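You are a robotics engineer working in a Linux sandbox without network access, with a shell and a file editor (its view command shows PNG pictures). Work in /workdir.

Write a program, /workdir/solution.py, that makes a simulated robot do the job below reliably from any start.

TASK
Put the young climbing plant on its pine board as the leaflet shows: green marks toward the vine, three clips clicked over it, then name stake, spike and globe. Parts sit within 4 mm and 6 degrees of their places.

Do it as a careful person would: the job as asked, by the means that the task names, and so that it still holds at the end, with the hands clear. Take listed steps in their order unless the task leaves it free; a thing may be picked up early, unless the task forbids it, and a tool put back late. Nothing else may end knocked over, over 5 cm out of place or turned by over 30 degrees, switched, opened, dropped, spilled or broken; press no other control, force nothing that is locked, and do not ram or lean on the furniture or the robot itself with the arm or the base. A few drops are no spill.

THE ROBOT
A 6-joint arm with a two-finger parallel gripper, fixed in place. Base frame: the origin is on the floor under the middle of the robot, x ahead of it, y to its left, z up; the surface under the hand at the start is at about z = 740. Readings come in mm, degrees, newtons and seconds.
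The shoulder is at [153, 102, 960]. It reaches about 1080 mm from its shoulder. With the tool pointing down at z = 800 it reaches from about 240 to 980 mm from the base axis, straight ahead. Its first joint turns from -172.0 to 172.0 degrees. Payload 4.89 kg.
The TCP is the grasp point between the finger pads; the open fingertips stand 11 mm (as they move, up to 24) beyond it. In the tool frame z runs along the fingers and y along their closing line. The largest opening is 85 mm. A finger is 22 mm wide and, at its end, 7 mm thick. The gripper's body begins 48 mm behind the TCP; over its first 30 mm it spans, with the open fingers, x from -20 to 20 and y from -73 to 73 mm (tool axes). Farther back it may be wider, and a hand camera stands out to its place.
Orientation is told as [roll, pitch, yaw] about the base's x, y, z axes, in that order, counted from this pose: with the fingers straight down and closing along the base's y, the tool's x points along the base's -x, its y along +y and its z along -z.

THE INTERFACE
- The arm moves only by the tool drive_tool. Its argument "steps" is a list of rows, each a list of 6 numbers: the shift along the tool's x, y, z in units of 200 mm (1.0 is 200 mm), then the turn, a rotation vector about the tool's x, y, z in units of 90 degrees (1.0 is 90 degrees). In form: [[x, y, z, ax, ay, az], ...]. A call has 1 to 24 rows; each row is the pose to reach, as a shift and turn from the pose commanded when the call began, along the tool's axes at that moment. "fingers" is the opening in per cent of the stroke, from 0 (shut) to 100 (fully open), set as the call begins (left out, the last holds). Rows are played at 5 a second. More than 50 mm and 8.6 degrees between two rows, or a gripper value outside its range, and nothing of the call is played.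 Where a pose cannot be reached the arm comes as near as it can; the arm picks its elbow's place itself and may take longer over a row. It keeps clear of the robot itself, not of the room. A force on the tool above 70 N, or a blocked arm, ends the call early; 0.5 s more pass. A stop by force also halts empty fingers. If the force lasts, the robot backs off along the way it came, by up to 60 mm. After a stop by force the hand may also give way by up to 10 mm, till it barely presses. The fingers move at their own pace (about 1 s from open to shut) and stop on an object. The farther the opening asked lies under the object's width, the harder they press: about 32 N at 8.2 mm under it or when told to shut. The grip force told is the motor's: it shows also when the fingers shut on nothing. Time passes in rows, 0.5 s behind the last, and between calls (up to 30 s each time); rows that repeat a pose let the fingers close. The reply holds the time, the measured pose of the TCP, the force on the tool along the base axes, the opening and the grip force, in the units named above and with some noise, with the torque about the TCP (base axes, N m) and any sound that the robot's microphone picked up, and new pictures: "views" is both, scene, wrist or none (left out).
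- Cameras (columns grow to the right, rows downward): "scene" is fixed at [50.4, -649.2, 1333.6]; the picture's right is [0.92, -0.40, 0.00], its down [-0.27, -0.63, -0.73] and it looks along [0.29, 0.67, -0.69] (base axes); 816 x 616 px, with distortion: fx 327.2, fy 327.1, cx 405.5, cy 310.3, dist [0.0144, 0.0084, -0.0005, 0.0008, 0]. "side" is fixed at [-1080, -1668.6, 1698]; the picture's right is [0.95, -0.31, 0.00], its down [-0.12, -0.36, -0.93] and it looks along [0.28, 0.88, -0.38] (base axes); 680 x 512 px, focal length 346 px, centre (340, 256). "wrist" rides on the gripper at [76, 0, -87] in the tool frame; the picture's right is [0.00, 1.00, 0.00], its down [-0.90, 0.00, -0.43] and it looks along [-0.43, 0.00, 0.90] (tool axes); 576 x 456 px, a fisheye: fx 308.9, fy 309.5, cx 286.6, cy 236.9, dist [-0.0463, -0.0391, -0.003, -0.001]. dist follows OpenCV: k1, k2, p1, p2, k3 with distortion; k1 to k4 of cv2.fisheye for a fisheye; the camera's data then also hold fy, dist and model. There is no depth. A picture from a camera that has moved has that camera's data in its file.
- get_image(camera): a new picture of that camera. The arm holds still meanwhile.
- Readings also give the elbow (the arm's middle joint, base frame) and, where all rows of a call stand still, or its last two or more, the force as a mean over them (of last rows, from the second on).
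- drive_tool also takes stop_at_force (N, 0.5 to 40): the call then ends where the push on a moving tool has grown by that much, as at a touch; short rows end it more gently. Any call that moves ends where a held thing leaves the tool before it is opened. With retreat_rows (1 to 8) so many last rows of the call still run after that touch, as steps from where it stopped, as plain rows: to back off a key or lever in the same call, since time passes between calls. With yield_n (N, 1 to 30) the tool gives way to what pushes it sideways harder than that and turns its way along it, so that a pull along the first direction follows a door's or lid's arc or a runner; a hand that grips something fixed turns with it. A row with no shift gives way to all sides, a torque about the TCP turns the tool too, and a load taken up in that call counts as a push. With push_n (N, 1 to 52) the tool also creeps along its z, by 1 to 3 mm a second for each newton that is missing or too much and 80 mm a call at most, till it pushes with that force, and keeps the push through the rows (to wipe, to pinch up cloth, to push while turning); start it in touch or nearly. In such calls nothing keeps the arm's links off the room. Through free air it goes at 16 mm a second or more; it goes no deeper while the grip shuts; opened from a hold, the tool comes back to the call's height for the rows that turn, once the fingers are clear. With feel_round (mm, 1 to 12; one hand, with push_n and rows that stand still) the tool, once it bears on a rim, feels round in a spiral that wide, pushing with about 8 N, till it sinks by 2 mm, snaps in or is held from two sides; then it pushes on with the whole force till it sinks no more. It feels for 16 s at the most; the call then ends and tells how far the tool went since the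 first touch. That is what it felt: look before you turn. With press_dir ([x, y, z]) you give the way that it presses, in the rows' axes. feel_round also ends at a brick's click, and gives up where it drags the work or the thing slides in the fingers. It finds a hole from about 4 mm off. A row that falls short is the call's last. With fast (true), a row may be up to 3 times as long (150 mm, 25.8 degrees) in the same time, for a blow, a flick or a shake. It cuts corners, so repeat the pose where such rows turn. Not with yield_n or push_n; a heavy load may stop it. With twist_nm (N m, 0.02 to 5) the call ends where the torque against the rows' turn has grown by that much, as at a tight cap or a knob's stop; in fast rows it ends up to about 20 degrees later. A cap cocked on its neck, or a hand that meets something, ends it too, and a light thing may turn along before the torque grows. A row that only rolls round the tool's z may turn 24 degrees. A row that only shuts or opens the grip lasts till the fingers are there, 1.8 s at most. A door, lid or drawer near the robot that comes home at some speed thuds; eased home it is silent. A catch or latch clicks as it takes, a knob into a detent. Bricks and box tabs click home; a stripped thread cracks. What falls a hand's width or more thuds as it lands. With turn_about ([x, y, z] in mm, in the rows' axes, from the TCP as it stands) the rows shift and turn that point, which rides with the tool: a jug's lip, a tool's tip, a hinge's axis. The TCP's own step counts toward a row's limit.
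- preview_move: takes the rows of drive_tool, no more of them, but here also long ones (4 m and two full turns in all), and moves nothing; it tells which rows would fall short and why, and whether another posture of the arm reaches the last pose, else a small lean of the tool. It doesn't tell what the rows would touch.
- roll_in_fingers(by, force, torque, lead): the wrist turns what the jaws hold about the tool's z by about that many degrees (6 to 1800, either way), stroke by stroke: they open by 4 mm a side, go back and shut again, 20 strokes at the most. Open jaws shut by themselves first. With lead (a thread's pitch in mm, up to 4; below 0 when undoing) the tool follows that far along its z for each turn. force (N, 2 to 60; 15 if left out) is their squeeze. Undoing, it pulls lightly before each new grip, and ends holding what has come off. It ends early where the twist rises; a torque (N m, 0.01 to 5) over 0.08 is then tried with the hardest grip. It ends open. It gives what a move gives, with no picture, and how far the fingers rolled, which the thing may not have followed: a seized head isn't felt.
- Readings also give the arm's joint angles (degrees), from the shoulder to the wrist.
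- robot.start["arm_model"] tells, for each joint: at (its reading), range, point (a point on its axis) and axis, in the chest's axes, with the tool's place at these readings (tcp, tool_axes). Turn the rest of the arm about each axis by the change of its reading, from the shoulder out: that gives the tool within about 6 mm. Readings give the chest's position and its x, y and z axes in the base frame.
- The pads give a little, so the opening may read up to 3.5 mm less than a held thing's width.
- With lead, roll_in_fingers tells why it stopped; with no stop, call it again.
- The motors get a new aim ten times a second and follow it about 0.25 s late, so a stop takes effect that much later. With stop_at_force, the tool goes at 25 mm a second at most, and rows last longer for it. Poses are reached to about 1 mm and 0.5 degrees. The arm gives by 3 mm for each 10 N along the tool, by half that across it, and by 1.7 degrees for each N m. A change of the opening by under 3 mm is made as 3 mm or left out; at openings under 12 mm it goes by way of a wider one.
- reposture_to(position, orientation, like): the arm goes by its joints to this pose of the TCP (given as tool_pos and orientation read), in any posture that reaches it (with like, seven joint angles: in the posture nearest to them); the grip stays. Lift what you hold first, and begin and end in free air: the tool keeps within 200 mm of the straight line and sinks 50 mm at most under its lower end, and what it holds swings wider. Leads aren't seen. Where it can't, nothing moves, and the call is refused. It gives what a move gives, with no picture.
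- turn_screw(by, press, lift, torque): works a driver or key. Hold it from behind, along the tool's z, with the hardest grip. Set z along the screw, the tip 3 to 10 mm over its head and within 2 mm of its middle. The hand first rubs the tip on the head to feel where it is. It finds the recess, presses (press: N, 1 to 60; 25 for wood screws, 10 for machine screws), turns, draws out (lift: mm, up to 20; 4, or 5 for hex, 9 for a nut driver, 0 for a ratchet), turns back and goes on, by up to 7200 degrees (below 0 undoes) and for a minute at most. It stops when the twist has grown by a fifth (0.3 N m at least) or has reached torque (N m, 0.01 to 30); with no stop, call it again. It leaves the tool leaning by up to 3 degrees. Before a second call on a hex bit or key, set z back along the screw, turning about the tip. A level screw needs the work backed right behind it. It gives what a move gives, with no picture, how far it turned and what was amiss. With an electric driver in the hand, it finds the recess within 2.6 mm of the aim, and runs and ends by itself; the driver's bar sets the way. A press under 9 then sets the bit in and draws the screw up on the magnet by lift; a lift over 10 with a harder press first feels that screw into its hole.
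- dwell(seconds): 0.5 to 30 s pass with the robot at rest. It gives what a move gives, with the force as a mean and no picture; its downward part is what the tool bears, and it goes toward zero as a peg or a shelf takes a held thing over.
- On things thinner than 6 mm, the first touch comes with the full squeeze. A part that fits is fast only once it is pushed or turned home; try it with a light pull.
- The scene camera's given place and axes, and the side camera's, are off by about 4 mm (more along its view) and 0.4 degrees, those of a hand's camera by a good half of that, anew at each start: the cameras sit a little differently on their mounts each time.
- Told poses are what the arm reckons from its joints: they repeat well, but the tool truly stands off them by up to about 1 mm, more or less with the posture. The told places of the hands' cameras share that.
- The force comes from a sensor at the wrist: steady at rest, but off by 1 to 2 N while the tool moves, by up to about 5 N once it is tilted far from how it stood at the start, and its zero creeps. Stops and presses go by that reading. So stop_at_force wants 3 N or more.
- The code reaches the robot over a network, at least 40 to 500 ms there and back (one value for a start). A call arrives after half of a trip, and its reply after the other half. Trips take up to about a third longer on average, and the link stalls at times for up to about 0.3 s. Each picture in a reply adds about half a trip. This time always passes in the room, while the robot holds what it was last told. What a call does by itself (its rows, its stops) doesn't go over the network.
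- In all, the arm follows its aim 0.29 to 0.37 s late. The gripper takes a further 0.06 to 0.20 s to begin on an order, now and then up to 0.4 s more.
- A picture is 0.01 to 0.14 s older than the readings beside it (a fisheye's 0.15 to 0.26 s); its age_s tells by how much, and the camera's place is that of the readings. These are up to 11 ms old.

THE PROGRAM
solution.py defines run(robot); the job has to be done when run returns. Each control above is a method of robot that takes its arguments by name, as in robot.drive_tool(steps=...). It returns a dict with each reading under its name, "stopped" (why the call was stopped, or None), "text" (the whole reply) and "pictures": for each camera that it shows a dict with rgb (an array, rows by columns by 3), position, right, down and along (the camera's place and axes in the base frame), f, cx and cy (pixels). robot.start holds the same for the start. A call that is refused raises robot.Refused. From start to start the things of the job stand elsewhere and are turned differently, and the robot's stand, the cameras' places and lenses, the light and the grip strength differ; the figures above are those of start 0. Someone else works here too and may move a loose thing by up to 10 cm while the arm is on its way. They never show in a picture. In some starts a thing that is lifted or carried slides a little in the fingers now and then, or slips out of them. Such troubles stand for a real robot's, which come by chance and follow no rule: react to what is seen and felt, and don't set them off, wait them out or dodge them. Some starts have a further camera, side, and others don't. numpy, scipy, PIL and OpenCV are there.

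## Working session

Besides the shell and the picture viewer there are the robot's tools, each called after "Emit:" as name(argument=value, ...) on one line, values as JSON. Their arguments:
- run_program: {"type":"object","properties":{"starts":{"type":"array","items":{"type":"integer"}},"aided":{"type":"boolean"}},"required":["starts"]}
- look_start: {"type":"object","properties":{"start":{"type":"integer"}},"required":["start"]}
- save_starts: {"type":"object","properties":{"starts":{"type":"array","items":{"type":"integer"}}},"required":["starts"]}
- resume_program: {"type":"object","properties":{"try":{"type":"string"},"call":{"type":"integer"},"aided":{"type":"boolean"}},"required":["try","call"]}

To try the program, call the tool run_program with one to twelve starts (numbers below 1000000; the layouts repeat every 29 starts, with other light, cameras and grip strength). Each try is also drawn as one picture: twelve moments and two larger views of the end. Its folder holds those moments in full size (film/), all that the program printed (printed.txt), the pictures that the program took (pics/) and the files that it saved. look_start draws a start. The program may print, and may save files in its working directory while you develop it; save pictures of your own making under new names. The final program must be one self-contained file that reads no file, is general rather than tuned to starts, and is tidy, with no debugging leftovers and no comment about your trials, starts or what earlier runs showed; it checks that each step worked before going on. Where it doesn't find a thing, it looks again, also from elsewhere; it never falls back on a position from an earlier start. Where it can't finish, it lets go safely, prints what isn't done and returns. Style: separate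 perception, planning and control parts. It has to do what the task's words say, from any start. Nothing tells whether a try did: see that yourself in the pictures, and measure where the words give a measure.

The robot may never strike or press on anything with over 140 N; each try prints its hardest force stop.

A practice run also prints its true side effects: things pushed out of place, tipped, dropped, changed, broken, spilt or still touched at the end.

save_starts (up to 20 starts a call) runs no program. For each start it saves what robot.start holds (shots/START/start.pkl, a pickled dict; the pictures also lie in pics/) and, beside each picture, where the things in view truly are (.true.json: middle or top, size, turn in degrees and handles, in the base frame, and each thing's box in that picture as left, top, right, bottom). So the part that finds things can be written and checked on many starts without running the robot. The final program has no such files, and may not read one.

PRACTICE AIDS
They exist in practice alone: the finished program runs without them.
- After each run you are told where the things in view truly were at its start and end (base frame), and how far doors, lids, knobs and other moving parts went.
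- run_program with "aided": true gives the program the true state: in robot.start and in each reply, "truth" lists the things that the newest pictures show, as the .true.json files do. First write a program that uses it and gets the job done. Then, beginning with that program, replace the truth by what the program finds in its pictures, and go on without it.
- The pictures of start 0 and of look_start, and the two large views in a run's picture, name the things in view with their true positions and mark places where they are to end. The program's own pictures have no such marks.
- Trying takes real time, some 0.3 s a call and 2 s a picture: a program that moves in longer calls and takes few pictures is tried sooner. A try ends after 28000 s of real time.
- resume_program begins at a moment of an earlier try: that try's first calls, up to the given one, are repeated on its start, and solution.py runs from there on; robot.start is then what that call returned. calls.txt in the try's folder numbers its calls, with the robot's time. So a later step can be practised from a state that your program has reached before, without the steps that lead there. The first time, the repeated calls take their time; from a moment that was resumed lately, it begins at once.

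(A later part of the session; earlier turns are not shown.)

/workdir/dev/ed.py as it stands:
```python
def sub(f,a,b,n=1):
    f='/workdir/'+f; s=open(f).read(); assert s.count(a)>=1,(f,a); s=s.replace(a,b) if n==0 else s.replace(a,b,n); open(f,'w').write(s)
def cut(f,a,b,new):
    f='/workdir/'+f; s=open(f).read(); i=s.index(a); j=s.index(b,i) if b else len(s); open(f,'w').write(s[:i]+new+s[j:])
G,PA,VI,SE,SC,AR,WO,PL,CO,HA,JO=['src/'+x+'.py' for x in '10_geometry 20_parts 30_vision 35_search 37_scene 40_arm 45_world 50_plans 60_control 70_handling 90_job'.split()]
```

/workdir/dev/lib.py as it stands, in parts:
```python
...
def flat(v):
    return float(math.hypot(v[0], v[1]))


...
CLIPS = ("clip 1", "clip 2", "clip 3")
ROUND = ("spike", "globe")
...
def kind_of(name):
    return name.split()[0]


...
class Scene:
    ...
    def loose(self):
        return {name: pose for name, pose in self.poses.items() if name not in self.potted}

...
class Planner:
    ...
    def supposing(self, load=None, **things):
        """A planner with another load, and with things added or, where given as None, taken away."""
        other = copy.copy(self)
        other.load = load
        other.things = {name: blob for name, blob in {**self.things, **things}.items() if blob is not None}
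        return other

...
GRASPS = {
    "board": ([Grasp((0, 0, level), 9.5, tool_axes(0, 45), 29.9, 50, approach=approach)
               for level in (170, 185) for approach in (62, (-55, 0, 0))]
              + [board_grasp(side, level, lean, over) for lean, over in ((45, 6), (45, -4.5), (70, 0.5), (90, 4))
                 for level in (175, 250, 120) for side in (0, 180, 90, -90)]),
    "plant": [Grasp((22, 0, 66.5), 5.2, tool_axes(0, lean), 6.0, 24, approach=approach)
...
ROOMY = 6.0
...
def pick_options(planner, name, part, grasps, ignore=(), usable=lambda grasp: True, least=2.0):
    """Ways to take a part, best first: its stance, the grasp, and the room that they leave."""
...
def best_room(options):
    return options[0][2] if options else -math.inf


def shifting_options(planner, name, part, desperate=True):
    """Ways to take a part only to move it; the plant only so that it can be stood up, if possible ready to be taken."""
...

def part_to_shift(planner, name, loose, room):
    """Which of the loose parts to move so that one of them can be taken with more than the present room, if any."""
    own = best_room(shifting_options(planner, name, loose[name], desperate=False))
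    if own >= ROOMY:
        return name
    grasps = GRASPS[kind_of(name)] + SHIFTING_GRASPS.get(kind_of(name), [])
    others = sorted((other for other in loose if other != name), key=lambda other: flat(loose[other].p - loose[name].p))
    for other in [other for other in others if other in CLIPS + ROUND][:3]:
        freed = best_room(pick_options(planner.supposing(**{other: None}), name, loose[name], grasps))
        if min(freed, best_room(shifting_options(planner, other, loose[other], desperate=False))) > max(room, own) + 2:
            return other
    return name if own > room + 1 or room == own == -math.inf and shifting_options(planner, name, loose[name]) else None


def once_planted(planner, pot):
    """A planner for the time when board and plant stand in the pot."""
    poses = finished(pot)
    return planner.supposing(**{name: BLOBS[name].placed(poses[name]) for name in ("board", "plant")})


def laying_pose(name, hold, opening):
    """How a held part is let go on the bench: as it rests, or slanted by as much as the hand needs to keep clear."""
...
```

```bash
cd /workdir; cp -r src v/src_063; cat > /tmp/e.py <<'EOF'
from ed import *
cut(PL,'def part_to_shift(','def once_planted(','''def part_to_shift(planner, name, loose, room):
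    """Which of the loose parts to move so that one of them can be taken with more than the present room, if any."""
    def room_to_shift(world, part):
        return best_room(shifting_options(world, part, loose[part], desperate=False))

    def room_to_take(world):
        return best_room(pick_options(world, name, loose[name], GRASPS[kind_of(name)]))

    own = room_to_shift(planner, name)
    if own >= ROOMY:
        return name
    present = max(room, own, room_to_take(planner))
    others = sorted((other for other in loose if other != name), key=lambda other: flat(loose[other].p - loose[name].p))
    for other in [other for other in others if other in CLIPS + ROUND][:3]:
        cleared = planner.supposing(**{other: None})
        if min(max(room_to_take(cleared), room_to_shift(cleared, name)), room_to_shift(planner, other)) > present + 2:
            return other
    return name if own > room + 1 or room == own == -math.inf and shifting_options(planner, name, loose[name]) else None


''')
EOF
cd dev && PYTHONPATH=. python3 /tmp/e.py; cd ..; cat src/30_vision.py
```

```text
# ======================================================================================
# Perception: pictures, colours and the fitting of shapes
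# ======================================================================================

def ramp(value, zero, one):
    return np.clip((value - zero) / (one - zero), 0, 1)


# How well a shade fits a material, from its logarithmic brightness, warmth and greenness beside the grey mat's.
MATERIALS = {
    "green": lambda light, warm, green: ramp(green, 0.05, 0.17),
    "blue": lambda light, warm, green: ramp(warm, -0.07, -0.2),
    "clay": lambda light, warm, green: ramp(0.35 * warm - green, 0.0, 0.3),
    "red": lambda light, warm, green: np.maximum(ramp(0.1 * warm - green, 0.06, 0.11), ramp(warm, 0.7, 0.95)),
    "plastic": lambda light, warm, green: ramp(green - 0.3 * np.maximum(warm, 0), 0.04, 0.14),
    "grey": lambda light, warm, green: ramp(np.hypot(warm, 2 * green), 0.22, 0.08),
    "wood": lambda light, warm, green: ramp(warm, 0.12, 0.3) * ramp(green, 0.2, 0.1),
    "pale": lambda light, warm, green: ramp(light, -0.15, 0.3) * ramp(warm, 0.3, 0.1) * ramp(green, 0.15, 0.05),
    "dark": lambda light, warm, green: ramp(light, -0.35, -0.7) * ramp(warm, 0.5, 0.25) * ramp(green, 0.15, 0.05),
    "hole": lambda light, warm, green: ramp(light, -0.8, -1.5),
    "soil": lambda light, warm, green: np.maximum(ramp(light, -0.25, -0.65), ramp(warm, 0.3, 0.5)),
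}
SEE_THROUGH = ("hole", "soil")


def camera_pose(picture):
    left, _, right = np.linalg.svd(np.column_stack([picture[axis] for axis in ("right", "down", "along")]))
    return Pose(picture["position"], left @ right)


def leaves_move_along(before, after):
    """Whether leaves go along with the hand, from two pictures of a fixed camera, each with the place of the hand."""
    masks, places = [], []
    for picture, point in (before, after):
        shades = np.log(cv2.GaussianBlur(np.array(picture["rgb"], np.float32), (0, 0), 1.0) + 14)
        excess = shades[..., 1:2] - shades[..., ::2]
        local = camera_pose(picture).local(point - 110 * Z)
        places.append(picture["f"] * local[:2] / local[2] + (picture["cx"], picture["cy"]))
        near = cv2.circle(np.zeros(shades.shape[:2]), tuple(places[-1].astype(int).tolist()), int(290 * picture["f"] / local[2]), 1, -1)
        masks.append(near * np.all(excess > np.median(excess, axis=(0, 1)) + (0.06, 0.1), axis=2))
    gone, come = (mask * (1 - cv2.dilate(other, np.ones((5, 5)))) for mask, other in (masks, masks[::-1]))
    return np.sum(gone * ndimage.shift(cv2.dilate(come, np.ones((9, 9))), (places[0] - places[1])[::-1], order=0)) > 30


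class Lens:
    """What the hand camera has learnt about itself: where it sits on the tool, and its colour cast."""

    def __init__(self, mount):
        self.mount = mount
        self.cast = np.zeros(3, np.float32)

    def centre_on_pads(self, views):
        """Shifts the mount so that the open finger pads are seen where they are."""
        errors = []
        for view in map(copy.copy, views):
            view.screens = []
            pads = fit_shape(SHAPES["open pads"], [view], view.tool, (4, 4, 4, 0.01, 0.01, 0.01), slack=4.0)
            if pads.share > 0.5:
                errors.append(view.tool.local(pads.pose.p))
        if errors:
            self.mount = self.mount.shifted(-np.median(errors, axis=0))


class View:
    """A picture of the hand camera, and where it was taken."""

    FIELD = 56.0

    def __init__(self, picture, lens, tool, opening):
        self.lens, self.tool = lens, Pose(tool.p, camera_pose(picture).R @ lens.mount.R.T)
        self.screens = [(Hand.at(opening).shape, self.tool)]
        self.focal = np.array([picture["f"], picture["fy"]])
        self.centre = np.array([picture["cx"], picture["cy"]])
        self.dist = np.r_[np.array(picture["dist"])[::-1], 1.0]
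        self.rgb = cv2.GaussianBlur(np.array(picture["rgb"], np.float32), (0, 0), 0.6)
        height, width = self.rgb.shape[:2]
        self.level = float(np.median(np.log(self.rgb[height // 10:height * 6 // 10:3, width // 6:-width // 6:3].mean(axis=2) + 14)))
        self._open = None

    @property
    def pose(self):
        return self.tool @ self.lens.mount

    def pixels(self, local):
        """Where points, given in the camera's frame, appear in the picture."""
        off = np.hypot(local[..., 0], local[..., 1]) + 1e-9
        angle = np.minimum(np.arctan2(off, local[..., 2]), 1.15)
        return local[..., :2] * (angle * np.polyval(self.dist, angle * angle) / off)[..., None] * self.focal + self.centre

    def project(self, points):
        return self.pixels(self.pose.local(points))

    def covers(self, pixels, border=4.0):
        angle = math.radians(self.FIELD)
        radius = self.focal[0] * angle * np.polyval(self.dist, angle * angle)
        size = np.array(self.rgb.shape[1::-1]) - 1
        return (np.all((pixels > border) & (pixels < size - border), axis=-1)
                & (np.linalg.norm(pixels - self.centre, axis=-1) < radius - border))

    @property
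    def open_area(self):
        """A mask of the pixels that show the room, and not the hand or what it holds."""
        if self._open is None:
            rows, columns = np.indices(self.rgb.shape[:2])
            mask = self.covers(np.dstack([columns, rows])).astype(np.uint8)
            for shape, place in self.screens:
                for corners in shape.corners:
                    cv2.fillConvexPoly(mask, cv2.convexHull(self.project(place(corners)).astype(np.int32)), 0)
            self._open = cv2.erode(mask, np.ones((7, 7), np.uint8)).astype(np.float32)
        return self._open

    def free_depth(self, things, blinding):
        """For each pixel, how far one sees before a known thing is in the way; 0 where that is of a blinding material."""
        depth = np.full(self.rgb.shape[:2], 9000, np.float32)
        pieces = [(self.pose.local(place(corners)), material in blinding)
                  for shape, place in things for corners, material in zip(shape.corners, shape.materials)]
        for local, blind in sorted(pieces, key=lambda piece: -np.linalg.norm(piece[0], axis=1).max()):
            outline = cv2.convexHull(self.pixels(local).astype(np.int32))
            cv2.fillConvexPoly(depth, outline, 0.0 if blind else np.linalg.norm(local, axis=1).mean())
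        return cv2.erode(depth, np.ones((3, 3))) * self.open_area

    @staticmethod
    def read(image, pixels):
        pixels = pixels.astype(np.float32)
        return cv2.remap(image, pixels[..., 0], pixels[..., 1], cv2.INTER_LINEAR)

    def shade(self, rgb):
        red, green, blue = np.moveaxis(np.log(rgb + 14) - self.lens.cast, -1, 0)
        return (red + green + blue) / 3 - self.level, red - blue, green - (red + blue) / 2

    def edges(self, pixels, normals, materials, creases, reach):
        """For each expected edge point: offsets along its normal at which the picture has an edge, and their merit."""
        steps = np.arange(-reach - 2, reach + 2.1, 0.5)
        line = pixels[:, None] + steps[:, None] * normals[:, None]
        side = normals[:, None, ::-1] * (1, -1)
        profile = sum(self.read(self.rgb, line + k * side) for k in (-1, 0, 1)) / 3
        slope = np.linalg.norm(profile[:, 2:] - profile[:, :-2], axis=2)
        before, here, after = slope[:, 2:-4], slope[:, 3:-3], slope[:, 4:-2]
        offsets = steps[4:-4] + 0.25 * np.clip((after - before) / np.maximum(2 * here - before - after, 1e-6), -1, 1)
        contrast = here / (profile[:, 4:-4].mean(axis=2) + 40)
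        merit = ((here >= before) & (here > after)) * ramp(contrast, 0.02, 0.1)
        shades = self.shade(profile)
        for material in set(materials):
            rows = materials == material
            likeness = MATERIALS[material](*(shade[rows] for shade in shades))
            inside, outside = likeness[:, :-8], likeness[:, 8:]
            if material == "pale":
                fitting = 0.5 * ramp(shades[2][rows, :-8], 0.15, 0.05) * (1 + ramp(inside - outside, -0.1, 0.1))
            else:
                fitting = np.sqrt(inside) * (0.15 + 0.85 * ramp(inside - outside, -0.05, 0.3))
            merit[rows] *= np.where(creases[rows, None], 0.5 * np.sqrt(inside * outside), fitting)
        best = np.argsort(-merit, axis=1)[:, :6]
        return np.take_along_axis(offsets, best, 1), np.take_along_axis(merit, best, 1)


class Shape:
    """Convex pieces of known materials, whose edges can be looked for in pictures."""

    def __init__(self, pieces):
        planes, edges, self.first = [], [], []
        for index, (_, corners) in enumerate(pieces):
            hull = ConvexHull(corners)
            self.first.append(sum(map(len, planes)))
            planes.append(hull.equations[np.unique(hull.equations.round(4), axis=0, return_index=True)[1]])
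            for face, others in enumerate(hull.neighbors):
                for k, other in enumerate(others):
                    normals = hull.equations[[face, other], :3]
                    if other > face and normals[0] @ normals[1] < 0.9999:
                        edges.append(np.r_[corners[np.delete(hull.simplices[face], k)].ravel(), normals.ravel(), index])
        edges = np.array(edges)
        self.planes = np.vstack(planes)
        self.ends, self.normals = edges[:, :6].reshape(-1, 2, 3), edges[:, 6:12].reshape(-1, 2, 3)
        self.owner = edges[:, 12].astype(int)
        self.materials = np.array([material for material, _ in pieces])
        self.solid = ~np.isin(self.materials, SEE_THROUGH)
        self.corners = [corners for _, corners in pieces]
        corners = np.vstack(self.corners)
        self.centre = (corners.min(axis=0) + corners.max(axis=0)) / 2
        self.reach = np.linalg.norm(corners - self.centre, axis=1).max()

    def lead(self, eye, points):
        """For each point and piece: how far before the point its line of sight enters the piece, or -inf."""
        far = np.linalg.norm(points - eye, axis=1, keepdims=True)
        rate = (((points - eye) / far) @ self.planes[:, :3].T).astype(np.float32) + np.float32(1e-9)
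        meet = -(self.planes[:, :3] @ eye + self.planes[:, 3]).astype(np.float32) / rate
        enter = np.maximum.reduceat(np.where(rate < 0, meet, 0), self.first, axis=1)
        leave = np.minimum.reduceat(np.where(rate > 0, meet, np.inf), self.first, axis=1)
        return np.where(enter < leave, far - enter, -np.inf)

    def hides(self, eye, points, slack=1.5):
        hidden = np.zeros(len(points), bool)
        rays = unit(points - eye)
        passing = np.linalg.norm(np.cross(rays, self.centre - eye), axis=1) < self.reach
        if passing.any():
            hidden[passing] = (self.lead(eye, points[passing])[:, self.solid] > slack).any(axis=1)
        return hidden

    def outline(self, eye, step):
        """Points on the edges seen from the eye, their outward directions, materials, and which are mere creases."""
        facing = np.einsum("ijk,ik->ij", self.normals, unit(eye - self.ends.mean(axis=1)))
        rim = facing[:, 0] * facing[:, 1] < 0
        sharp = np.sum(self.normals[:, 0] * self.normals[:, 1], axis=1) < 0.5
        crease = (facing.min(axis=1) > 0.25) & sharp & np.isin(self.materials[self.owner], ("green", "clay"))
        chosen = np.flatnonzero((rim | crease) & np.isin(self.materials[self.owner], list(MATERIALS)))
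        lengths = np.linalg.norm(self.ends[chosen, 1] - self.ends[chosen, 0], axis=1)
        stations = np.cumsum(lengths)
        marks = np.arange(step / 2, stations[-1], step)
        index = np.searchsorted(stations, marks)
        share = np.clip((stations[index] - marks) / lengths[index], 0.1, 0.9)[:, None]
        edge = chosen[index]
        run = self.ends[edge, 1] - self.ends[edge, 0]
        points = self.ends[edge, 0] + share * run
        across = np.cross(unit(run), unit(points - eye))
        sidelong = np.linalg.norm(across, axis=1) > 0.3
        outward = unit(across) * np.sign(np.sum(across * self.normals[edge].sum(axis=1), axis=1) + 1e-9)[:, None]
        materials, crease = self.materials[self.owner[edge]], crease[edge]
        lead = self.lead(eye, points + 0.35 * outward)
        alike = (lead > -np.inf) & (self.materials == materials[:, None])
        shown = np.where(crease, ~(lead[:, self.solid] > 1.5).any(axis=1), ~(alike | (lead > 2.0) & self.solid).any(axis=1))
        for face in (0, 1):
            beside = points[crease] + 0.3 * self.normals[edge[crease], face] - 0.3 * self.normals[edge[crease], 1 - face]
            shown[crease] &= ~self.hides(eye, beside, 0.0)
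        shown &= sidelong
        return points[shown], outward[shown], materials[shown], crease[shown]


SHAPES = {name: Shape(pieces) for name, pieces in PIECES.items()}


class Sighting:
    """A fitted pose, the share of its expected edges that were found, and how many were in view: per view and in all."""

    def __init__(self, pose, matches):
        self.pose = pose
        self.shares = np.array([match.share() if match.count else 0.0 for match in matches])
        self.counts = np.array([match.count for match in matches])
        weights = self.counts * [match.breadth() if match.count else 0.0 for match in matches]
        self.count = int(weights.sum())
        self.share = float(self.shares @ weights / max(weights.sum(), 1))


class Matches:
    """The edges of a shape that one view should show, and the edges that it does show near them."""

    def __init__(self, view, shape, pose, screens, reach):
        eye = view.pose.p
        scale = np.linalg.norm(eye - pose(shape.centre)) / view.focal[0]
        points, outward, materials, creases = shape.outline(pose.local(eye), max(2.5 * scale, shape.reach / 45))
        world, outward = pose(points), outward @ pose.R.T
        pixels = view.project(world)
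        shown = view.covers(pixels)
        for screen, place in view.screens + screens:
            for side in (-1.2, 1.2):
                shown[shown] = ~screen.hides(place.local(eye), place.local(world[shown] + side * scale * outward[shown]), 3.0)
        self.view, self.outline, self.points, self.pixels = view, pixels, points[shown], pixels[shown]
        self.count = len(self.points)
        if self.count:
            along = np.cross(unit(world - eye), outward)[shown]
            tangents = unit(view.project(world[shown] + 0.1 * along) - self.pixels)[:, ::-1] * (1, -1)
            sense = np.sum(tangents * (view.project(world[shown] + 0.1 * outward[shown]) - self.pixels), axis=1)
            self.normals = tangents * np.sign(sense)[:, None]
            self.materials, self.creases = materials[shown], creases[shown]
            self.offsets, self.merits = view.edges(self.pixels, self.normals, self.materials, self.creases, reach)

    def shifts(self, pose):
        """How far the edge points move along their normals with the shape placed so."""
        return np.sum((self.view.project(pose(self.points)) - self.pixels) * self.normals, axis=1)

    def pull(self, shifts, spread):
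        """The gap from each edge point to the edges near it, and the trust in that gap."""
        gaps = self.offsets - shifts[:, None]
        weights = self.merits * np.exp(-0.5 * (gaps / spread) ** 2)
        total = weights.sum(axis=1)
        return np.sum(weights * gaps, axis=1) / (total + 1e-9), total / (total + 0.25)

    def breadth(self):
        """How far the view counts as evidence: little where the shape is a mere line, which any edge would match."""
        return max(float(ramp(min(cv2.minAreaRect(self.outline.astype(np.float32))[1]), 3, 8)), 0.25)

    def share(self):
        found = ((np.abs(self.offsets) < 1.2) * ramp(self.merits, 0.05, 0.3)).max(axis=1)
        return float(np.average(found, weights=np.where(self.creases, 0.2, 1.0)))


def fit_shape(shape, views, guess, freedom, screens=(), slack=4.0, frame=None):
    """Moves a shape from its guessed pose till its edges lie on those in the views.

    `freedom` tells how far it may stray along and about the axes of `frame`, `slack` how far off its edges may be.
    """
    frame = frame or guess
    held = frame.inverse() @ guess
    prior, state = np.array(freedom, float), np.zeros(6)

    def spread_in(view, size):
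        return float(np.clip(size * view.focal[0] / np.linalg.norm(view.pose.p - guess(shape.centre)), 0.7, 14.0))

    for size in [slack * 0.45 ** k for k in range(6) if slack * 0.45 ** k > 0.6] + [min(slack, 0.35), 0.0]:
        pose = frame.nudged(state) @ held
        matches = [Matches(view, shape, pose, list(screens), math.ceil(2.2 * spread_in(view, size))) for view in views]
        seen = [match for match in matches if match.count]
        if not seen or not size:
            break
        nudged = [frame.nudged(state + 0.05 * axis) @ held for axis in np.eye(6)]
        rates = [np.column_stack([match.shifts(other) for other in nudged]) / 0.05 for match in seen]
        step = np.zeros(6)
        for narrowing in np.geomspace(1.0, 0.5, 8):
            normal, right = np.diag(prior ** -2.0), -(state + step) / prior ** 2
            for match, rate in zip(seen, rates):
                spread = spread_in(match.view, size * narrowing)
                gaps, trust = match.pull(rate @ step, spread)
                weights = trust * min(1.0, 80 / match.count) / (0.5 * spread + 0.2) ** 2
                normal, right = normal + (rate.T * weights) @ rate, right + (rate.T * weights) @ gaps
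            step += np.linalg.solve(normal, right)
        state += step
    return Sighting(pose, matches)
```

```bash
cd /workdir; cat src/35_search.py src/36_volume.py
```

```text
# ======================================================================================
# Perception: searching the bench
# ======================================================================================

def mirrored(points):
    return np.vstack([points, np.multiply(points, (1, -1, 1))])


def along_board(levels, side):
    return mirrored([(-6, side, level) for level in levels])


# Clues to a part: a material, points of the part that should show it, and points that should not.
PLAIN_STRETCHES = (10, 25, 70, 115, 180, 250, 320, 370, 393)
SPIKE_CORE = [(0, 0, z) for z in (12, 26, 40, 58, 66, 74)]
CLUES = {
    "pot": [("soil", ring_points(62, SOIL, 12), ring_points(92, SOIL, 12)),
            ("hole", np.vstack([ring_points(17, SOIL, 6, (-16, 0)), mirrored([(30, 10, SOIL), (30, 3, SOIL)]),
                                ring_points(6, SOIL, 3, (-28.6, -47.2)), [(-30, 47.2, SOIL)]]),
             mirrored([(-54, 12, SOIL), (50, 12, SOIL), (30, 36, SOIL), (0, 45, SOIL)]))],
    "board": [("plastic", along_board(NOTCHES, 6), along_board(np.add.outer(NOTCHES, (-15, 15)).ravel(), 6)),
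              ("pale", along_board(PLAIN_STRETCHES, 5), along_board(PLAIN_STRETCHES, 24)),
              ("pale", along_board((8, 392), 3), along_board((-12, 412), 3))],
    "plant": [("dark", ring_points(16, 50, 6, (-4, 0)), ring_points(38, 50, 8)),
              ("green", [(36, 0, z) for z in (110, 150, 190)] + [leaf_lines(leaf)[0][4] for leaf in LEAVES],
               mirrored([(36, 18, 130), (36, 20, 200), (-10, 0, 50)]))],
    "clip": [("plastic", mirrored([(-18, 3, 7), (-12, 3, 7), (-6, 3, 7), (-3, 11, 7), (3, 13, 7), (11, 15, 7), (18, 15, 7)]),
              mirrored([(8, 3, 7), (17, 6, 7), (-16, 14, 7), (-28, 2, 7), (28, 14, 7), (8, 24, 7)]))],
    "stake": [("pale", mirrored([(0, 19, 84), (0, 19, 64), (0, 8, 84), (0, 2, 50), (0, 2, 30), (0, 2, 10)]),
               mirrored([(0, 30, 74), (0, 12, 95), (0, 16, 52), (0, 13, 30), (0, 12, 8), (0, 2, -7)]))],
    "spike": [("clay", np.vstack([ring_points(12, 78, 8), SPIKE_CORE[:3]]), ring_points(24, 70, 8)),
              ("hole", ring_points(3, 78, 3), ring_points(12.5, 78, 8))],
    "lying spike": [(material, SPIKE_CORE + [(0, 9, 66), (0, -9, 66)],
                     mirrored([(0, 14, 12), (0, 19, 40), (0, 23, 66), (0, 5, 87)])) for material in ("clay", "red")],
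    "globe": [("blue", np.vstack([ring_points(17, 72, 8), [(0, 0, 72), (0, 0, 15), (0, 0, 35)]]), ring_points(33, 72, 8))],
}
# The ways a part can rest on the bench: its pose, the steps of heading worth trying, and its clues.
RESTS = {
    "pot": [(Pose(), 7.5, CLUES["pot"])],
    "board": [(Pose((-200, 0, 18), rot_y(90)), 2.0, CLUES["board"])],
    "plant": [(Pose(), 6.0, CLUES["plant"])],
    "clip": [(Pose((0, 0, 7)), 7.5, CLUES["clip"])],
    "stake": [(Pose((-44, 0, 4.25), rot_y(72.8) @ rot_z(-90)), 6.0, CLUES["stake"]), (Pose((-44, 0, 1), rot_y(90)), 6.0, CLUES["stake"])],
    "spike": [(Pose(), 360, CLUES["spike"]), (Pose((-39, 0, 4), rot_y(79)), 7.5, CLUES["lying spike"])],
    "globe": [(Pose(), 360, CLUES["globe"]), (Pose((-48, 0, 5), rot_y(75)), 7.5, CLUES["globe"])],
}


def ground(spots):
    """The bench's height under points given in the mat's frame, eased over the mat's edge."""
    return -MAT_THICK * ramp((np.abs(spots[..., :2]) - MAT_HALF).max(axis=-1), -6, 14)


class Chart:
    """A patch of the bench seen from above, pieced together from several views."""

    def __init__(self, views, frame, middle, half, step, things=(), stepped=True):
        self.views, self.frame, self.step = views, frame, step
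        self.depths = [view.free_depth(things, ("print",)) for view in views]
        axes = [np.arange(m - h, m + h + step / 2, step) for m, h in zip(middle, half)]
        self.spots = np.stack(np.meshgrid(*axes, [0.0], indexing="ij"), axis=-1)[:, :, 0]
        if stepped:
            self.spots[..., 2] = ground(self.spots)
        self._shades = {}

    def layer(self, rule, height):
        """The mean of a rule over the views at a height above the bench, and where there was any view."""
        if height not in self._shades:
            points, self._shades[height] = self.frame(self.spots + height * Z).astype(np.float32), []
            for view, depth in zip(self.views, self.depths):
                local = view.pose.local(points)
                pixels, far = view.pixels(local), np.linalg.norm(local, axis=-1)
                weight = (view.read(view.open_area, pixels) > 0.9) * (far < view.read(depth, pixels) + 25) * (300 / far) ** 3
                self._shades[height].append((view.shade(view.read(view.rgb, pixels)), weight.astype(np.float32)))
        total = sum(weight for _, weight in self._shades[height])
        return sum(rule(*shade) * weight for shade, weight in self._shades[height]) / (total + 1e-6), total > 0

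    def shifted(self, layer, by):
        """For each spot, the layer's value at a given offset from it."""
        move = np.array([[1, 0, -round(by[1] / self.step)], [0, 1, -round(by[0] / self.step)]], np.float32)
        return cv2.warpAffine(layer, move, layer.shape[::-1], flags=cv2.INTER_NEAREST)

    def guesses(self, kind, count):
        """The likeliest poses of a part for each way it can rest, with their scores, best first."""
        layers, options = {}, []
        for rest, turn, clues in RESTS[kind]:
            best = np.full(self.spots.shape[:2], -np.inf, np.float32)
            yaws = np.zeros_like(best)
            for yaw in np.arange(0, 360, turn):
                score = np.zeros_like(best)
                for material, inside, outside in clues:
                    for points, sign in ((inside, 1), (outside, -1)):
                        for point in rest(points) @ rot_z(yaw).T:
                            key = material, 6 * round(max(point[2], 0) / 6)
                            if key not in layers:
                                layers[key] = self.layer(MATERIALS[material], key[1])[0].astype(np.float32)
                            score += self.shifted(layers[key], point) * (sign / len(points) / len(clues))
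                yaws[score > best] = yaw
                best = np.maximum(best, score)
            for _ in range(count):
                index = np.unravel_index(np.argmax(best), best.shape)
                spot = self.spots[index]
                options.append((float(best[index]), self.frame @ Pose.upright(*spot, yaws[index]) @ rest))
                best[np.linalg.norm(self.spots - spot, axis=-1) < 16] = -np.inf
        return sorted(options, key=lambda option: -option[0])


def find_mat(views):
    """The pose of the grey mat on the wooden bench, x away from the robot, and how much of its rim shows."""
    chart = Chart(views, Pose((0, 0, MAT_TOP)), (450, 0), (800, 1200), 8.0, stepped=False)
    warmth, seen = chart.layer(lambda light, warm, green: warm, 0)
    warmth, seen = warmth.astype(np.float32), seen.astype(np.float32)
    corners = np.array([(1, 1), (-1, 1), (-1, -1), (1, -1), (1, 1)]) * MAT_HALF
    rim = spaced(corners, 45.0)[:-1]
    outward = np.sign(rim) * (np.abs(rim) >= np.subtract(MAT_HALF, 1))
    best = (-math.inf, None)
    for yaw in np.arange(0, 180, 1.5):
        turn, score = rot_z(yaw)[:2, :2], 0.0
        for inner, outer in zip((rim - 16 * outward) @ turn.T, (rim + 12 * outward) @ turn.T):
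            step = np.clip(chart.shifted(warmth, outer) - chart.shifted(warmth, inner), -0.2, 0.2)
            score = score + step * chart.shifted(seen, inner) * chart.shifted(seen, outer) / (0.2 * len(rim))
        index = np.unravel_index(np.argmax(score), score.shape)
        if score[index] > best[0]:
            centre = chart.frame(chart.spots[index])
            best = float(score[index]), Pose.upright(*centre, yaw if heading(yaw) @ centre > 0 else yaw - 180)
    return best[1], best[0]


def find_leaflet(views, mat):
    """The middle of the lower edge of the leaflet that leans behind the mat, x away from the mat; None where it doesn't show."""
    chart = Chart(views, mat, (280, -80), (160, 480), 4.0)
    wood, seen = (layer.astype(np.float32) for layer in chart.layer(MATERIALS["wood"], 0))
    edge = [((-8, y, 0), (10, y, 0)) for y in np.linspace(-200, 200, 21)]
    edge += [((10, side * 226, 0), (10, side * 194, 0)) for side in (-1, 1)] * 3
    best = (0.45, None)
    for yaw in np.arange(-20, 21, 1.5):
        score = sum((chart.shifted(wood, outer) - chart.shifted(wood, inner)) * chart.shifted(seen, inner)
                    for outer, inner in np.array(edge) @ rot_z(yaw).T) / len(edge)
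        index = np.unravel_index(np.argmax(score), score.shape)
        if score[index] > best[0]:
            best = float(score[index]), mat @ Pose.upright(*chart.spots[index], yaw)
    return best[1]


def colour_cast(views, mat):
    """The tint that the camera gives to the grey mat."""
    points, shades = mat(box_points((-140, -400, 0), (140, 400, 0), 20.0))[None], []
    for view in views:
        pixels = view.project(points)
        shades.append(np.log(view.read(view.rgb, pixels)[view.read(view.open_area, pixels) > 0.9] + 14))
    shades = np.vstack(shades)
    return np.median(shades - shades.mean(axis=1, keepdims=True), axis=0)


# What a part looks like in any pose: a material, and points well inside the stretches that show it.
CORES = {
    "board": [("pale", mirrored([(0, 9, level) for level in range(12, 400, 20) if np.abs(np.subtract(NOTCHES, level)).min() > 10])),
              ("plastic", [(-6, side, notch) for notch in NOTCHES for side in (-6, 0, 6)])],
    "plant": [("dark", turned([(14, 12), (17, 30), (17, 45)], 4)),
              ("green", np.vstack([spaced(VINE[1:], 25.0)] + [line[[3, 5, 8]] * 0.7 + 0.3 * leaf_lines(leaf)[0][[3, 5, 8]]
                                                              for leaf in LEAVES for line in leaf_lines(leaf)[1:]]))],
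    "clip": [("plastic", extruded(mirrored([(-19, 4, 0), (-11, 4, 0), (-5, 9, 0), (2, 14.5, 0), (11, 15, 0), (19, 15, 0)])[:, :2], -5, 5))],
    "stake": [("pale", mirrored([(0, 20, 85), (0, 20, 63), (0, 7, 85), (0, 7, 63)] + [(0, 3, z) for z in (50, 35, 20, 6)]))],
    "spike": [("red", turned([(1, 4), (4, 20), (7, 40), (12, 60), (12, 75)], 4))],
    "globe": [("blue", turned([(3, 4), (3, 20), (3, 38), (12, 57), (19, 72), (12, 87)], 4))],
}
# The materials of known things that may be mistaken for a material.
LOOKALIKES = {"pale": ("print", "pale", "wall"), "dark": ("soil", "hole"), "red": ("print", "wood"), "blue": (),
              "green": ("green",), "plastic": ("green", "leaf")}
# Turns that leave a part's outline almost as it was.
FLIPS = {"board": [Pose((0, 0, 200), turn) @ Pose((0, 0, -200)) for turn in (rot_x(180), rot_y(180), rot_z(180))]}


class Volume:
    """A box of space, carved from several views into the spots that may hold a material."""

    def __init__(self, views, frame, low, high, things):
        self.views, self.frame, self.low, self.things = views, frame, np.array(low, float), things
        self.step = max(2.5, (np.prod(high - self.low) / 1.5e6) ** (1 / 3))
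        axes = [np.arange(a, b + self.step, self.step, dtype=np.float32) for a, b in zip(low, high)]
        self.size = np.array([len(axis) for axis in axes])
        self.spots = np.stack(np.meshgrid(*axes, indexing="ij"), axis=-1).reshape(self.size[0], -1, 3)

    def carve(self, material):
        """The spots that at least two views show in a material and no view, or one of many, shows otherwise."""
        seen, shown = np.zeros((2,) + self.spots.shape[:2], np.uint8)
        for view in self.views:
            eye = self.frame.inverse() @ view.pose
            local = (self.spots - eye.p.astype(np.float32)) @ eye.R.astype(np.float32)
            pixels = view.pixels(local)
            scale = view.focal[0] / np.median(np.linalg.norm(local[::8, ::8], axis=-1))
            fine, broad = (np.ones((2 * round(0.5 * size * scale) + 1,) * 2) for size in (self.step, 90))
            likeness = MATERIALS[material](*view.shade(view.rgb)).astype(np.float32)
            background = cv2.morphologyEx(cv2.blur(likeness, (7, 7)), cv2.MORPH_OPEN, broad)
            likeness = cv2.dilate((likeness - background) / (1.01 - background), fine)
            visible = np.linalg.norm(local, axis=-1) < view.read(view.free_depth(self.things, LOOKALIKES[material]), pixels)
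            seen += visible
            shown += visible & (view.read(likeness, pixels) > 0.45)
        return ((shown >= 2) & (shown >= seen - (seen > 3)) & (self.spots[..., 2] > ground(self.spots) - self.step)).reshape(self.size)

    def guesses(self, kind, count):
        """Poses of a part that fit into the carved spots, with their scores, best first."""
        random = np.random.default_rng(0)
        solids = [self.carve(material) for material, _ in CORES[kind]]
        if not any(solid.any() for solid in solids):
            return []
        fields = [ndimage.distance_transform_edt(~solid, self.step).astype(np.float32) if solid.any() else None for solid in solids]
        centre, reach = np.mean(CORES[kind][0][1], axis=0), SHAPES[kind].reach

        def costs(places, turns, cap):
            total = 0.0
            for field, (_, points) in zip(fields, CORES[kind]):
                if field is not None:
                    spots = places[:, None] + np.einsum("nij,kj->nki", turns, np.subtract(points, centre))
                    gaps = ndimage.map_coordinates(field, np.moveaxis(spots - self.low, -1, 0) / self.step, order=1, cval=cap)
                    total = total + np.minimum(gaps, cap).mean(axis=1) / cap / len(fields)
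            return total

        seeds = [(random.choice(self.spots.reshape(-1, 3)[solid.ravel()], 25000), random.choice(np.subtract(points, centre), 25000))
                 for solid, (_, points) in zip(solids, CORES[kind]) if solid.any()]
        spots, anchors = map(np.vstack, zip(*seeds))
        turns = Rotation.random(len(spots), random).as_matrix()
        places = spots - np.einsum("nij,nj->ni", turns, anchors)
        for swing, keep in ((15, 1500), (12, 700), (9, 400), (7, 300), (5, 200), (4, 150), (3, 100), (2, 100)):
            cap = max(2.5 * self.step, reach * swing / 40)
            kept = np.argsort(costs(places, turns, cap))[:keep]
            places, turns = places[kept], turns[kept]
            least = costs(places, turns, cap)
            for _ in range(10):
                other_places = places + random.normal(size=places.shape) * max(reach * swing / 250, 0.7)
                other_turns = Rotation.from_rotvec(random.normal(size=places.shape) * swing * 0.6, degrees=True).as_matrix() @ turns
                other = costs(other_places, other_turns, cap)
                better = other < least
                places[better], turns[better], least[better] = other_places[better], other_turns[better], other[better]
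        options = []
        for k in np.argsort(least):
            pose = self.frame @ Pose(places[k], turns[k]) @ Pose(-centre)
            if len(options) < count and all(np.any(np.greater(pose.gap_to(other), (8, 12))) for _, other in options):
                options.append((1 - least[k], pose))
        return options + [(score, pose @ flip) for score, pose in options[:2] for flip in FLIPS.get(kind, [])]
```

```bash
cd /workdir; cat src/37_scene.py; grep -n '.\{126,\}' src/40_arm.py src/45_world.py -A1 -B1
```

```text
# ======================================================================================
# Perception: what is believed of the parts
# ======================================================================================

# The share of a part's edges that a picture has to show.
CONVINCING = {"pot": 0.55, "board": 0.5, "plant": 0.45, "clip": 0.55, "stake": 0.55, "spike": 0.55, "globe": 0.55}
FAINT = 0.38
# The share from which on a close look leaves no doubt.
CLEAR = {"pot": 0.0, "board": 0.8, "plant": 0.68, "clip": 0.8, "stake": 0.7, "spike": 0.75, "globe": 0.75}
# How far the filled pot, and each part in it, may stray along and about its own axes.
PLAY = {"pot": (0.4, 0.4, 0.4, 0.02, 0.02, 0.3),
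        "board": (0.8, 0.8, 0.4, 0.8, 0.8, 0.6), "plant": (1.0, 1.0, 2.0, 1.0, 0.3, 4.0), "clip": (2.5, 1.0, 1.0, 2, 2, 3),
        "stake": (0.5, 0.5, 0.3, 0.7, 1.0, 2.0), "spike": (0.4, 0.4, 0.8, 0.7, 0.7, 0.01), "globe": (0.6, 0.6, 1.0, 1.5, 1.5, 0.01)}


def convincing(name, sighting):
    """Whether the newest view of a sighting bears it out."""
    return sighting.counts[-1] >= 12 and sighting.shares[-1] >= CONVINCING[kind_of(name)]


def unspun(pose):
    """The pose of a round part without the turn about its own axis, which can't be seen."""
    yaw = bearing(pose.R[:, 2])
    return Pose(pose.p, rot_z(yaw) @ rot_y(pose.tilt) @ rot_z(-yaw if pose.tilt < 30 else 0))


def tab_drop(view, clip, least, most):
    """How far the end face of a clip's tab is seen below its place."""
    drops, merit = np.arange(least, most, 0.1), 1.0
    for edge in (7, -7):
        points = np.stack(np.broadcast_arrays(-21.0, np.linspace(-3.5, 3.5, 8)[:, None], edge - drops), axis=-1)
        above, below = (view.read(view.rgb, view.project(clip(points + side * Z))).mean(axis=0) + 14 for side in (0.3, -0.3))
        merit = merit * np.linalg.norm(np.log(above / below), axis=1)
    return drops[np.argmax(merit)]


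class Scene:
    """The believed poses of the mat and the parts, and of the part in the hand."""

    def __init__(self):
        self.mat, self.leaflet = None, None
        self.poses, self.shares = {}, {}
        self.potted = []
        self.held, self.hold = None, None
        self.by_tab, self.level_hold = False, None

    @property
    def loose(self):
        return {name: pose for name, pose in self.poses.items() if name not in self.potted}

    def screens(self, *names):
        """The things that may hide the named parts."""
        things = [(SHAPES[kind_of(other)], pose) for other, pose in self.poses.items() if other not in names]
        return things + [(SHAPES[name], pose) for name, pose in (("holders", self.mat), ("leaflet", self.leaflet)) if pose]

    def in_sight(self, name, eye, target):
        return not any(shape.hides(pose.local(eye), pose.local([target]))[0] for shape, pose in self.screens(name))

    def centre(self, name):
        return self.poses[name](SHAPES[kind_of(name)].centre)

    def landmark(self, name):
        """The point of a part that is best looked at."""
        return self.poses[name]({"pot": (0, 0, SOIL), "plant": (15, 0, 70)}.get(name, SHAPES[kind_of(name)].centre))

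    def place(self, name, pose):
        """Notes a part's pose; it takes along what has been put into it."""
        for other in [other for other in self.potted if parent_of(other) == name]:
            self.place(other, pose @ self.poses[name].inverse() @ self.poses[other])
        if name in CLIPS and pose.tilt > 90:
            pose = pose @ Pose(R=rot_x(180))
        self.poses[name] = unspun(pose) if name in ROUND else pose

    def accept(self, name, sighting):
        self.place(name, sighting.pose)
        self.shares[name] = sighting.share

    def is_usual(self, name, pose):
        """Whether a pose is one of those in which a part usually rests."""
        local = self.mat.inverse() @ pose
        if name == "stake" and local.gap_to(STAKE_IN_HOLDER)[0] < 8:
            return True
        return any(abs(local.p[2] - ground(local.p) - rest.p[2]) < 2.5 and abs(local.tilt - rest.tilt) < 4
                   for rest, _, _ in RESTS[kind_of(name)])

    def is_plain(self, name):
        """Whether a part is in the pot, or was last seen clearly and resting as usual."""
        return name in self.potted or self.shares[name] >= CLEAR[kind_of(name)] and self.is_usual(name, self.poses[name])

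    def swap(self, one, other):
        for known in (self.poses, self.shares):
            known[one], known[other] = known[other], known[one]

    def lifted(self, name, hold, by_tab):
        self.held, self.hold = name, hold
        self.by_tab, self.level_hold = by_tab, None
        self.forget(name)

    def released(self, pose, potted=False):
        """Notes where the held part was let go; None where that is unknown."""
        if pose is not None:
            self.place(self.held, pose)
        self.potted += [self.held] * potted
        self.held, self.hold = None, None

    def forget(self, name):
        del self.poses[name]
        self.potted = [other for other in self.potted if other != name]

    def fit_mat(self, views, slack):
        freedom = (15, 15, 0.01, 0.01, 0.01, 2)
        self.mat = fit_shape(SHAPES["mat"], views, self.mat, freedom, self.screens(), slack).pose

    def fit_holders(self, view, near):
        """Corrects the mat's place by the holders that a close view shows near a point."""
        others = [screen for screen in self.screens() if screen[0] is not SHAPES["holders"]]
        sighting = fit_shape(SHAPES["holders"], [view], self.mat, (4, 4, 0.01, 0.01, 0.01, 0.2), others, 5.0, Pose(near))
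        if sighting.count >= 12 and sighting.share > 0.5:
            self.mat = sighting.pose

    def fit(self, name, views, guess, freedom, slack=4.0, frame=None):
        return fit_shape(SHAPES[kind_of(name)], views, guess, freedom, self.screens(name), slack, frame)

    def fit_resting(self, name, views, guess, slack=5.0):
        """Fits a part that rests on the bench, level if that explains the views, else at any slant."""
        kind = kind_of(name)
        pivot = Pose(guess.p if guess.tilt < 30 else guess(SHAPES[kind].centre))
        beside = (np.abs(self.mat.local(pivot.p)[:2]) - MAT_HALF).max()
        lying = self._lying_like(kind, guess)
        if lying:
            best = self.fit(name, views, lying, (8, 8, 0.1, 0.2, 0.2, 8), slack, Pose(lying(SHAPES[kind].centre)))
        elif guess.tilt > 30 or kind == "stake":
            best = self.fit(name, views, guess, (6, 6, 1.0, 3, 3, 8), slack, pivot)
        else:
            height = MAT_TOP - MAT_THICK * (beside > 0) + RESTS[kind][0][0].p[2]
            level = Pose.upright(*guess.p[:2], height, guess.yaw)
            if name == "pot" and self.potted:
                return self.fit_filled_pot(views, level, slack)
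            best = self.fit(name, views, level, (8, 8, 0.4, 0.1, 0.1, 8), slack, Pose(level.p))
        odd = kind == "clip" and beside > -25 or not self.is_usual(name, guess)
        if name != "pot" and (odd or best.share < (0.65 if len(views) == 1 else CLEAR[kind])):
            for start in (guess, best.pose):
                other = self.fit(name, views, start, (8, 8, 4, 10, 10, 8), slack, pivot)
                best = other if other.share > best.share + (0.02 if odd else 0.1) else best
        return best

    def _lying_like(self, kind, pose):
        """The way in which a small part lies plainly on the mat or the bench, where that is close to a pose."""
        middle = self.mat.local(pose(SHAPES[kind].centre))
        height = ground(middle)
        for rest, _, _ in RESTS[kind] if kind in ("stake",) + ROUND and height in (0, -MAT_THICK) else ():
            lying = Pose((0, 0, height), rot_z(bearing(pose.R[:, 2]) - self.mat.yaw)) @ rest
            error = middle - lying(SHAPES[kind].centre)
            if rest.tilt > 30 and abs(error[2]) < 7 and np.abs(np.abs(pose.R[2]) - np.abs(rest.R[2])).max() < 0.2:
                return self.mat @ lying.shifted(error * (1, 1, 0))
        return None

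    def fit_filled_pot(self, views, guess, slack):
        """Fits the pot together with what stands in it."""
        within = {name: self.poses["pot"].inverse() @ self.poses[name] for name in ["pot"] + self.potted}
        pieces = [(material, pose(corners)) for name, pose in within.items() for material, corners in PIECES[kind_of(name)]]
        return fit_shape(Shape(pieces), views, guess, (8, 8, 0.1, 0.02, 0.02, 8), self.screens(*within), slack)

    def track(self, name, views, slack=5.0):
        """Refits a part near its believed pose. False where the newest view doesn't show it there."""
        guess = self.poses[name]
        if name in self.potted:
            guess = guess if name == "plant" else seat_of(name, self.poses)
            sighting = self.fit(name, views, guess, PLAY[kind_of(name)], slack)
        elif name == "pot" and self.potted:
            steady = Pose.upright(*guess.p[:2], MAT_TOP, guess.yaw)
            sighting = self.fit(name, views, steady, PLAY["pot"], min(slack, 3.0))
            if sighting.share < 0.75:
                moved = self.fit(name, views, self.fit_resting(name, views, guess, 7.0).pose, PLAY["pot"], 2.0)
                sighting = moved if moved.count > 60 and moved.share > sighting.share + 0.1 else sighting
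        else:
            sighting = self.fit_resting(name, views, guess, slack)
        if not convincing(name, sighting):
            sighting = None if name in self.potted else self._second_opinion(name, views[-1], sighting)
        if sighting:
            self.accept(name, sighting)
        return sighting is not None

    def _second_opinion(self, name, view, sighting):
        """Upholds a doubtful sighting where the newest view alone agrees with it or, as in glare, shows nothing better."""
        if sighting.counts[-1] < 12:
            return None
        rival = self.fit(name, [view], sighting.pose, (10, 10, 0.5, 0.5, 0.5, 10), 10.0, Pose(sighting.pose.p))
        if convincing(name, rival) and np.all(np.less(rival.pose.gap_to(sighting.pose), (3, 4))):
            return rival
        return sighting if sighting.shares[-1] > max(FAINT, rival.share - 0.15) else None

    def find(self, name, views, near=None, bar=0.0):
        """Searches the whole bench, or the surroundings of a point, for a part that rests as usual; its share has to beat `bar`."""
        kind = kind_of(name)
        chart = Chart(views, self.mat, *self._area(name, near), 2.5, self.screens(name))
        guesses = [(score, guess) for score, guess in chart.guesses(kind, 8 if kind in ("clip", "stake") else 3) if score > 0.25]
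        if kind == "stake":
            guesses.insert(0, (0.6, self.mat @ STAKE_IN_HOLDER))
        if name == "pot" and self.potted:
            guesses += [(score, Pose(guess.p, self.poses["pot"].R @ rot_z(turn)))
                        for score, guess in guesses for turn in (0, 10, -10, 22, -22)]
        return self._choose(name, guesses, lambda guess: self.fit_resting(name, views, guess, 7.0), max(bar, CONVINCING[kind] + 0.1))

    def find_fallen(self, name, views, near=None, bar=0.0):
        """Searches for a part that may lie in any way and on anything; its share has to beat `bar`."""
        kind = kind_of(name)
        middle, half = self._area(name, near)
        top = 420 if near is not None or kind in ("board", "plant") else 160
        volume = Volume(views, self.mat, np.append(middle - half, -MAT_THICK), np.append(middle + half, top), self.screens(name))

        def fit(guess):
            return self.fit(name, views, guess, np.full(6, 8.0), 7.0, Pose(guess(SHAPES[kind].centre)))

        return self._choose(name, volume.guesses(kind, 8), fit, max(bar, 0.6), enough=2.0)

    def refind(self, name, views, places, share=0.0):
        """The pose near some places (None: anywhere) that explains the views best, upright or fallen, unless `share` is better."""
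        ways = (self.find, self.find_fallen) if name != "pot" and len(views) > 1 else (self.find,)
        for near, find in itertools.product(places, ways):
            if share < CLEAR[kind_of(name)] + 0.05 and find(name, views, near, share + 0.04):
                share = self.shares[name]
        return share > 0

    def _area(self, name, near):
        """The middle and the half sides of the area to be searched, in the mat's frame."""
        if near is None:
            return np.array([20, 0]), np.array([260, 560])
        return self.mat.local(near)[:2], np.full(2, 140 + SHAPES[kind_of(name)].reach)

    def _choose(self, name, guesses, fit, bar, enough=1.5):
        """Accepts the best of the fitted guesses that shows enough of its edges, above the bench and at a free place."""
        best, found = 0.0, None
        for score, guess in guesses:
            if best < min(enough, score + 1) and not self._taken(name, guess):
                sighting = fit(guess)
                points = self.mat.local(sighting.pose(BLOBS[kind_of(name)].points))
                sunk = points[np.all(np.abs(points[:, :2]) < np.add(MAT_HALF, 30), axis=1), 2].min(initial=0) < -MAT_THICK - 6
                if (sighting.count >= 15 and sighting.share >= bar and score + sighting.share > best
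                        and not sunk and not self._taken(name, sighting.pose)):
                    best, found = score + sighting.share, sighting
        if found:
            self.accept(name, found)
        return found is not None

    def _taken(self, name, pose):
        """Whether the leaflet or another part is already known to be there."""
        centre = pose(SHAPES[kind_of(name)].centre)
        if self.leaflet and self.leaflet.local(centre)[0] > -5 and abs(self.leaflet.local(centre)[1]) < 235:
            return True
        return any(np.linalg.norm(self.centre(other) - centre) < 18 for other in self.poses if other != name)

    def follow(self, view, but=None):
        """Looks for the small loose parts that are no longer where this view should show them."""
        for name in [name for name in self.loose if name != but and name in CLIPS + ROUND]:
            matches = Matches(view, SHAPES[kind_of(name)], self.poses[name], self.screens(name), 3)
            near = np.linalg.norm(self.centre(name) - view.pose.p) < 400
            if near and matches.count >= 30 and matches.share() < 0.3 and not self.track(name, [view]):
                self.find(name, [view], self.centre(name), bar=0.8)

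    def weigh(self, view):
        """Refits the part in the hand, which may have slid."""
        self.hold = self._drooped_hold(view) if self.by_tab else self._fitted_hold(view)
        view.screens.append((SHAPES[kind_of(self.held)], view.tool @ self.hold))

    def _drooped_hold(self, view):
        """A clip that is held by its tab comes up level; after that it can only droop, round a line behind the tab."""
        if self.level_hold is None:
            self.level_hold = self.hold @ Pose(-tab_drop(view, view.tool @ self.hold, -1.0, 1.0) * Z)
        drop = max(tab_drop(view, view.tool @ self.level_hold, -1.0, 5.0) - 0.1, 0.0)
        return self.level_hold @ Pose(-1.85 * drop * Z, rot_y(3.0 * drop))

    def _fitted_hold(self, view):
        shape, guess = SHAPES[kind_of(self.held)], view.tool @ self.hold
        frame = view.tool @ Pose((0, 0, 14))

        def merit(sighting):
            slide = sighting.pose(guess.local(frame.p)) - frame.p
            return sighting.share - 0.03 * flat(slide) - 0.012 * abs(slide[2]) - 0.005 * sighting.pose.gap_to(guess)[1]

        best = fit_shape(shape, [view], guess, np.ones(6), slack=0.0)
        near = fit_shape(shape, [view], guess, (1.0, 0.3, 1.0, 0.7, 1.0, 0.7), slack=2.5, frame=frame)
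        best = near if near.share > best.share + (-0.02 if self.held == "globe" else 0.04) else best
        if best.share < 0.75:
            starts = [frame.nudged((0, 0, 0, 0, tilt, 0)) @ frame.inverse() @ guess for tilt in (0, -8, 8)]
            slid = max((fit_shape(shape, [view], start, (reach, 0.6, reach, 2, 12, 2), slack=9.0, frame=frame)
                        for start in starts for reach in (2.5, 8)), key=merit)
            best = slid if merit(slid) > merit(best) + 0.08 else best
        return view.tool.inverse() @ best.pose if convincing(self.held, best) else self.hold
src/40_arm.py-18-    def joints(self, pose, give=0.0):
src/40_arm.py:19:        """The joint angles for a pose of the TCP, or None where it is out of reach even with the limits widened by `give`."""
src/40_arm.py-20-        along = pose.R[:, 2]
--
src/40_arm.py-120-               (half + 14, self.tip - 38), (half, self.tip - 38)]
src/40_arm.py:121:        finger = [(np.vstack([round_bar(knuckle, outer, 6.5), [(half + 8, self.tip - 16), (half + 14, self.tip - 16)]]), 13.5),
src/40_arm.py-122-                  (round_bar(knuckle, (13.2, -77.5), 6.5), 19.5),
--
src/45_world.py-89-        depth, side, height = (self.leaflet or self.mat @ Pose((185, 0, -MAT_THICK))).local(points).T
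src/45_world.py:90:        leaflet = np.max([0.58 * height - 0.81 * depth - 3, height - 285, np.abs(side) - (235 if self.leaflet else math.inf)], axis=0)
src/45_world.py-91-        depth, _, height = self.mat.local(points).T
```

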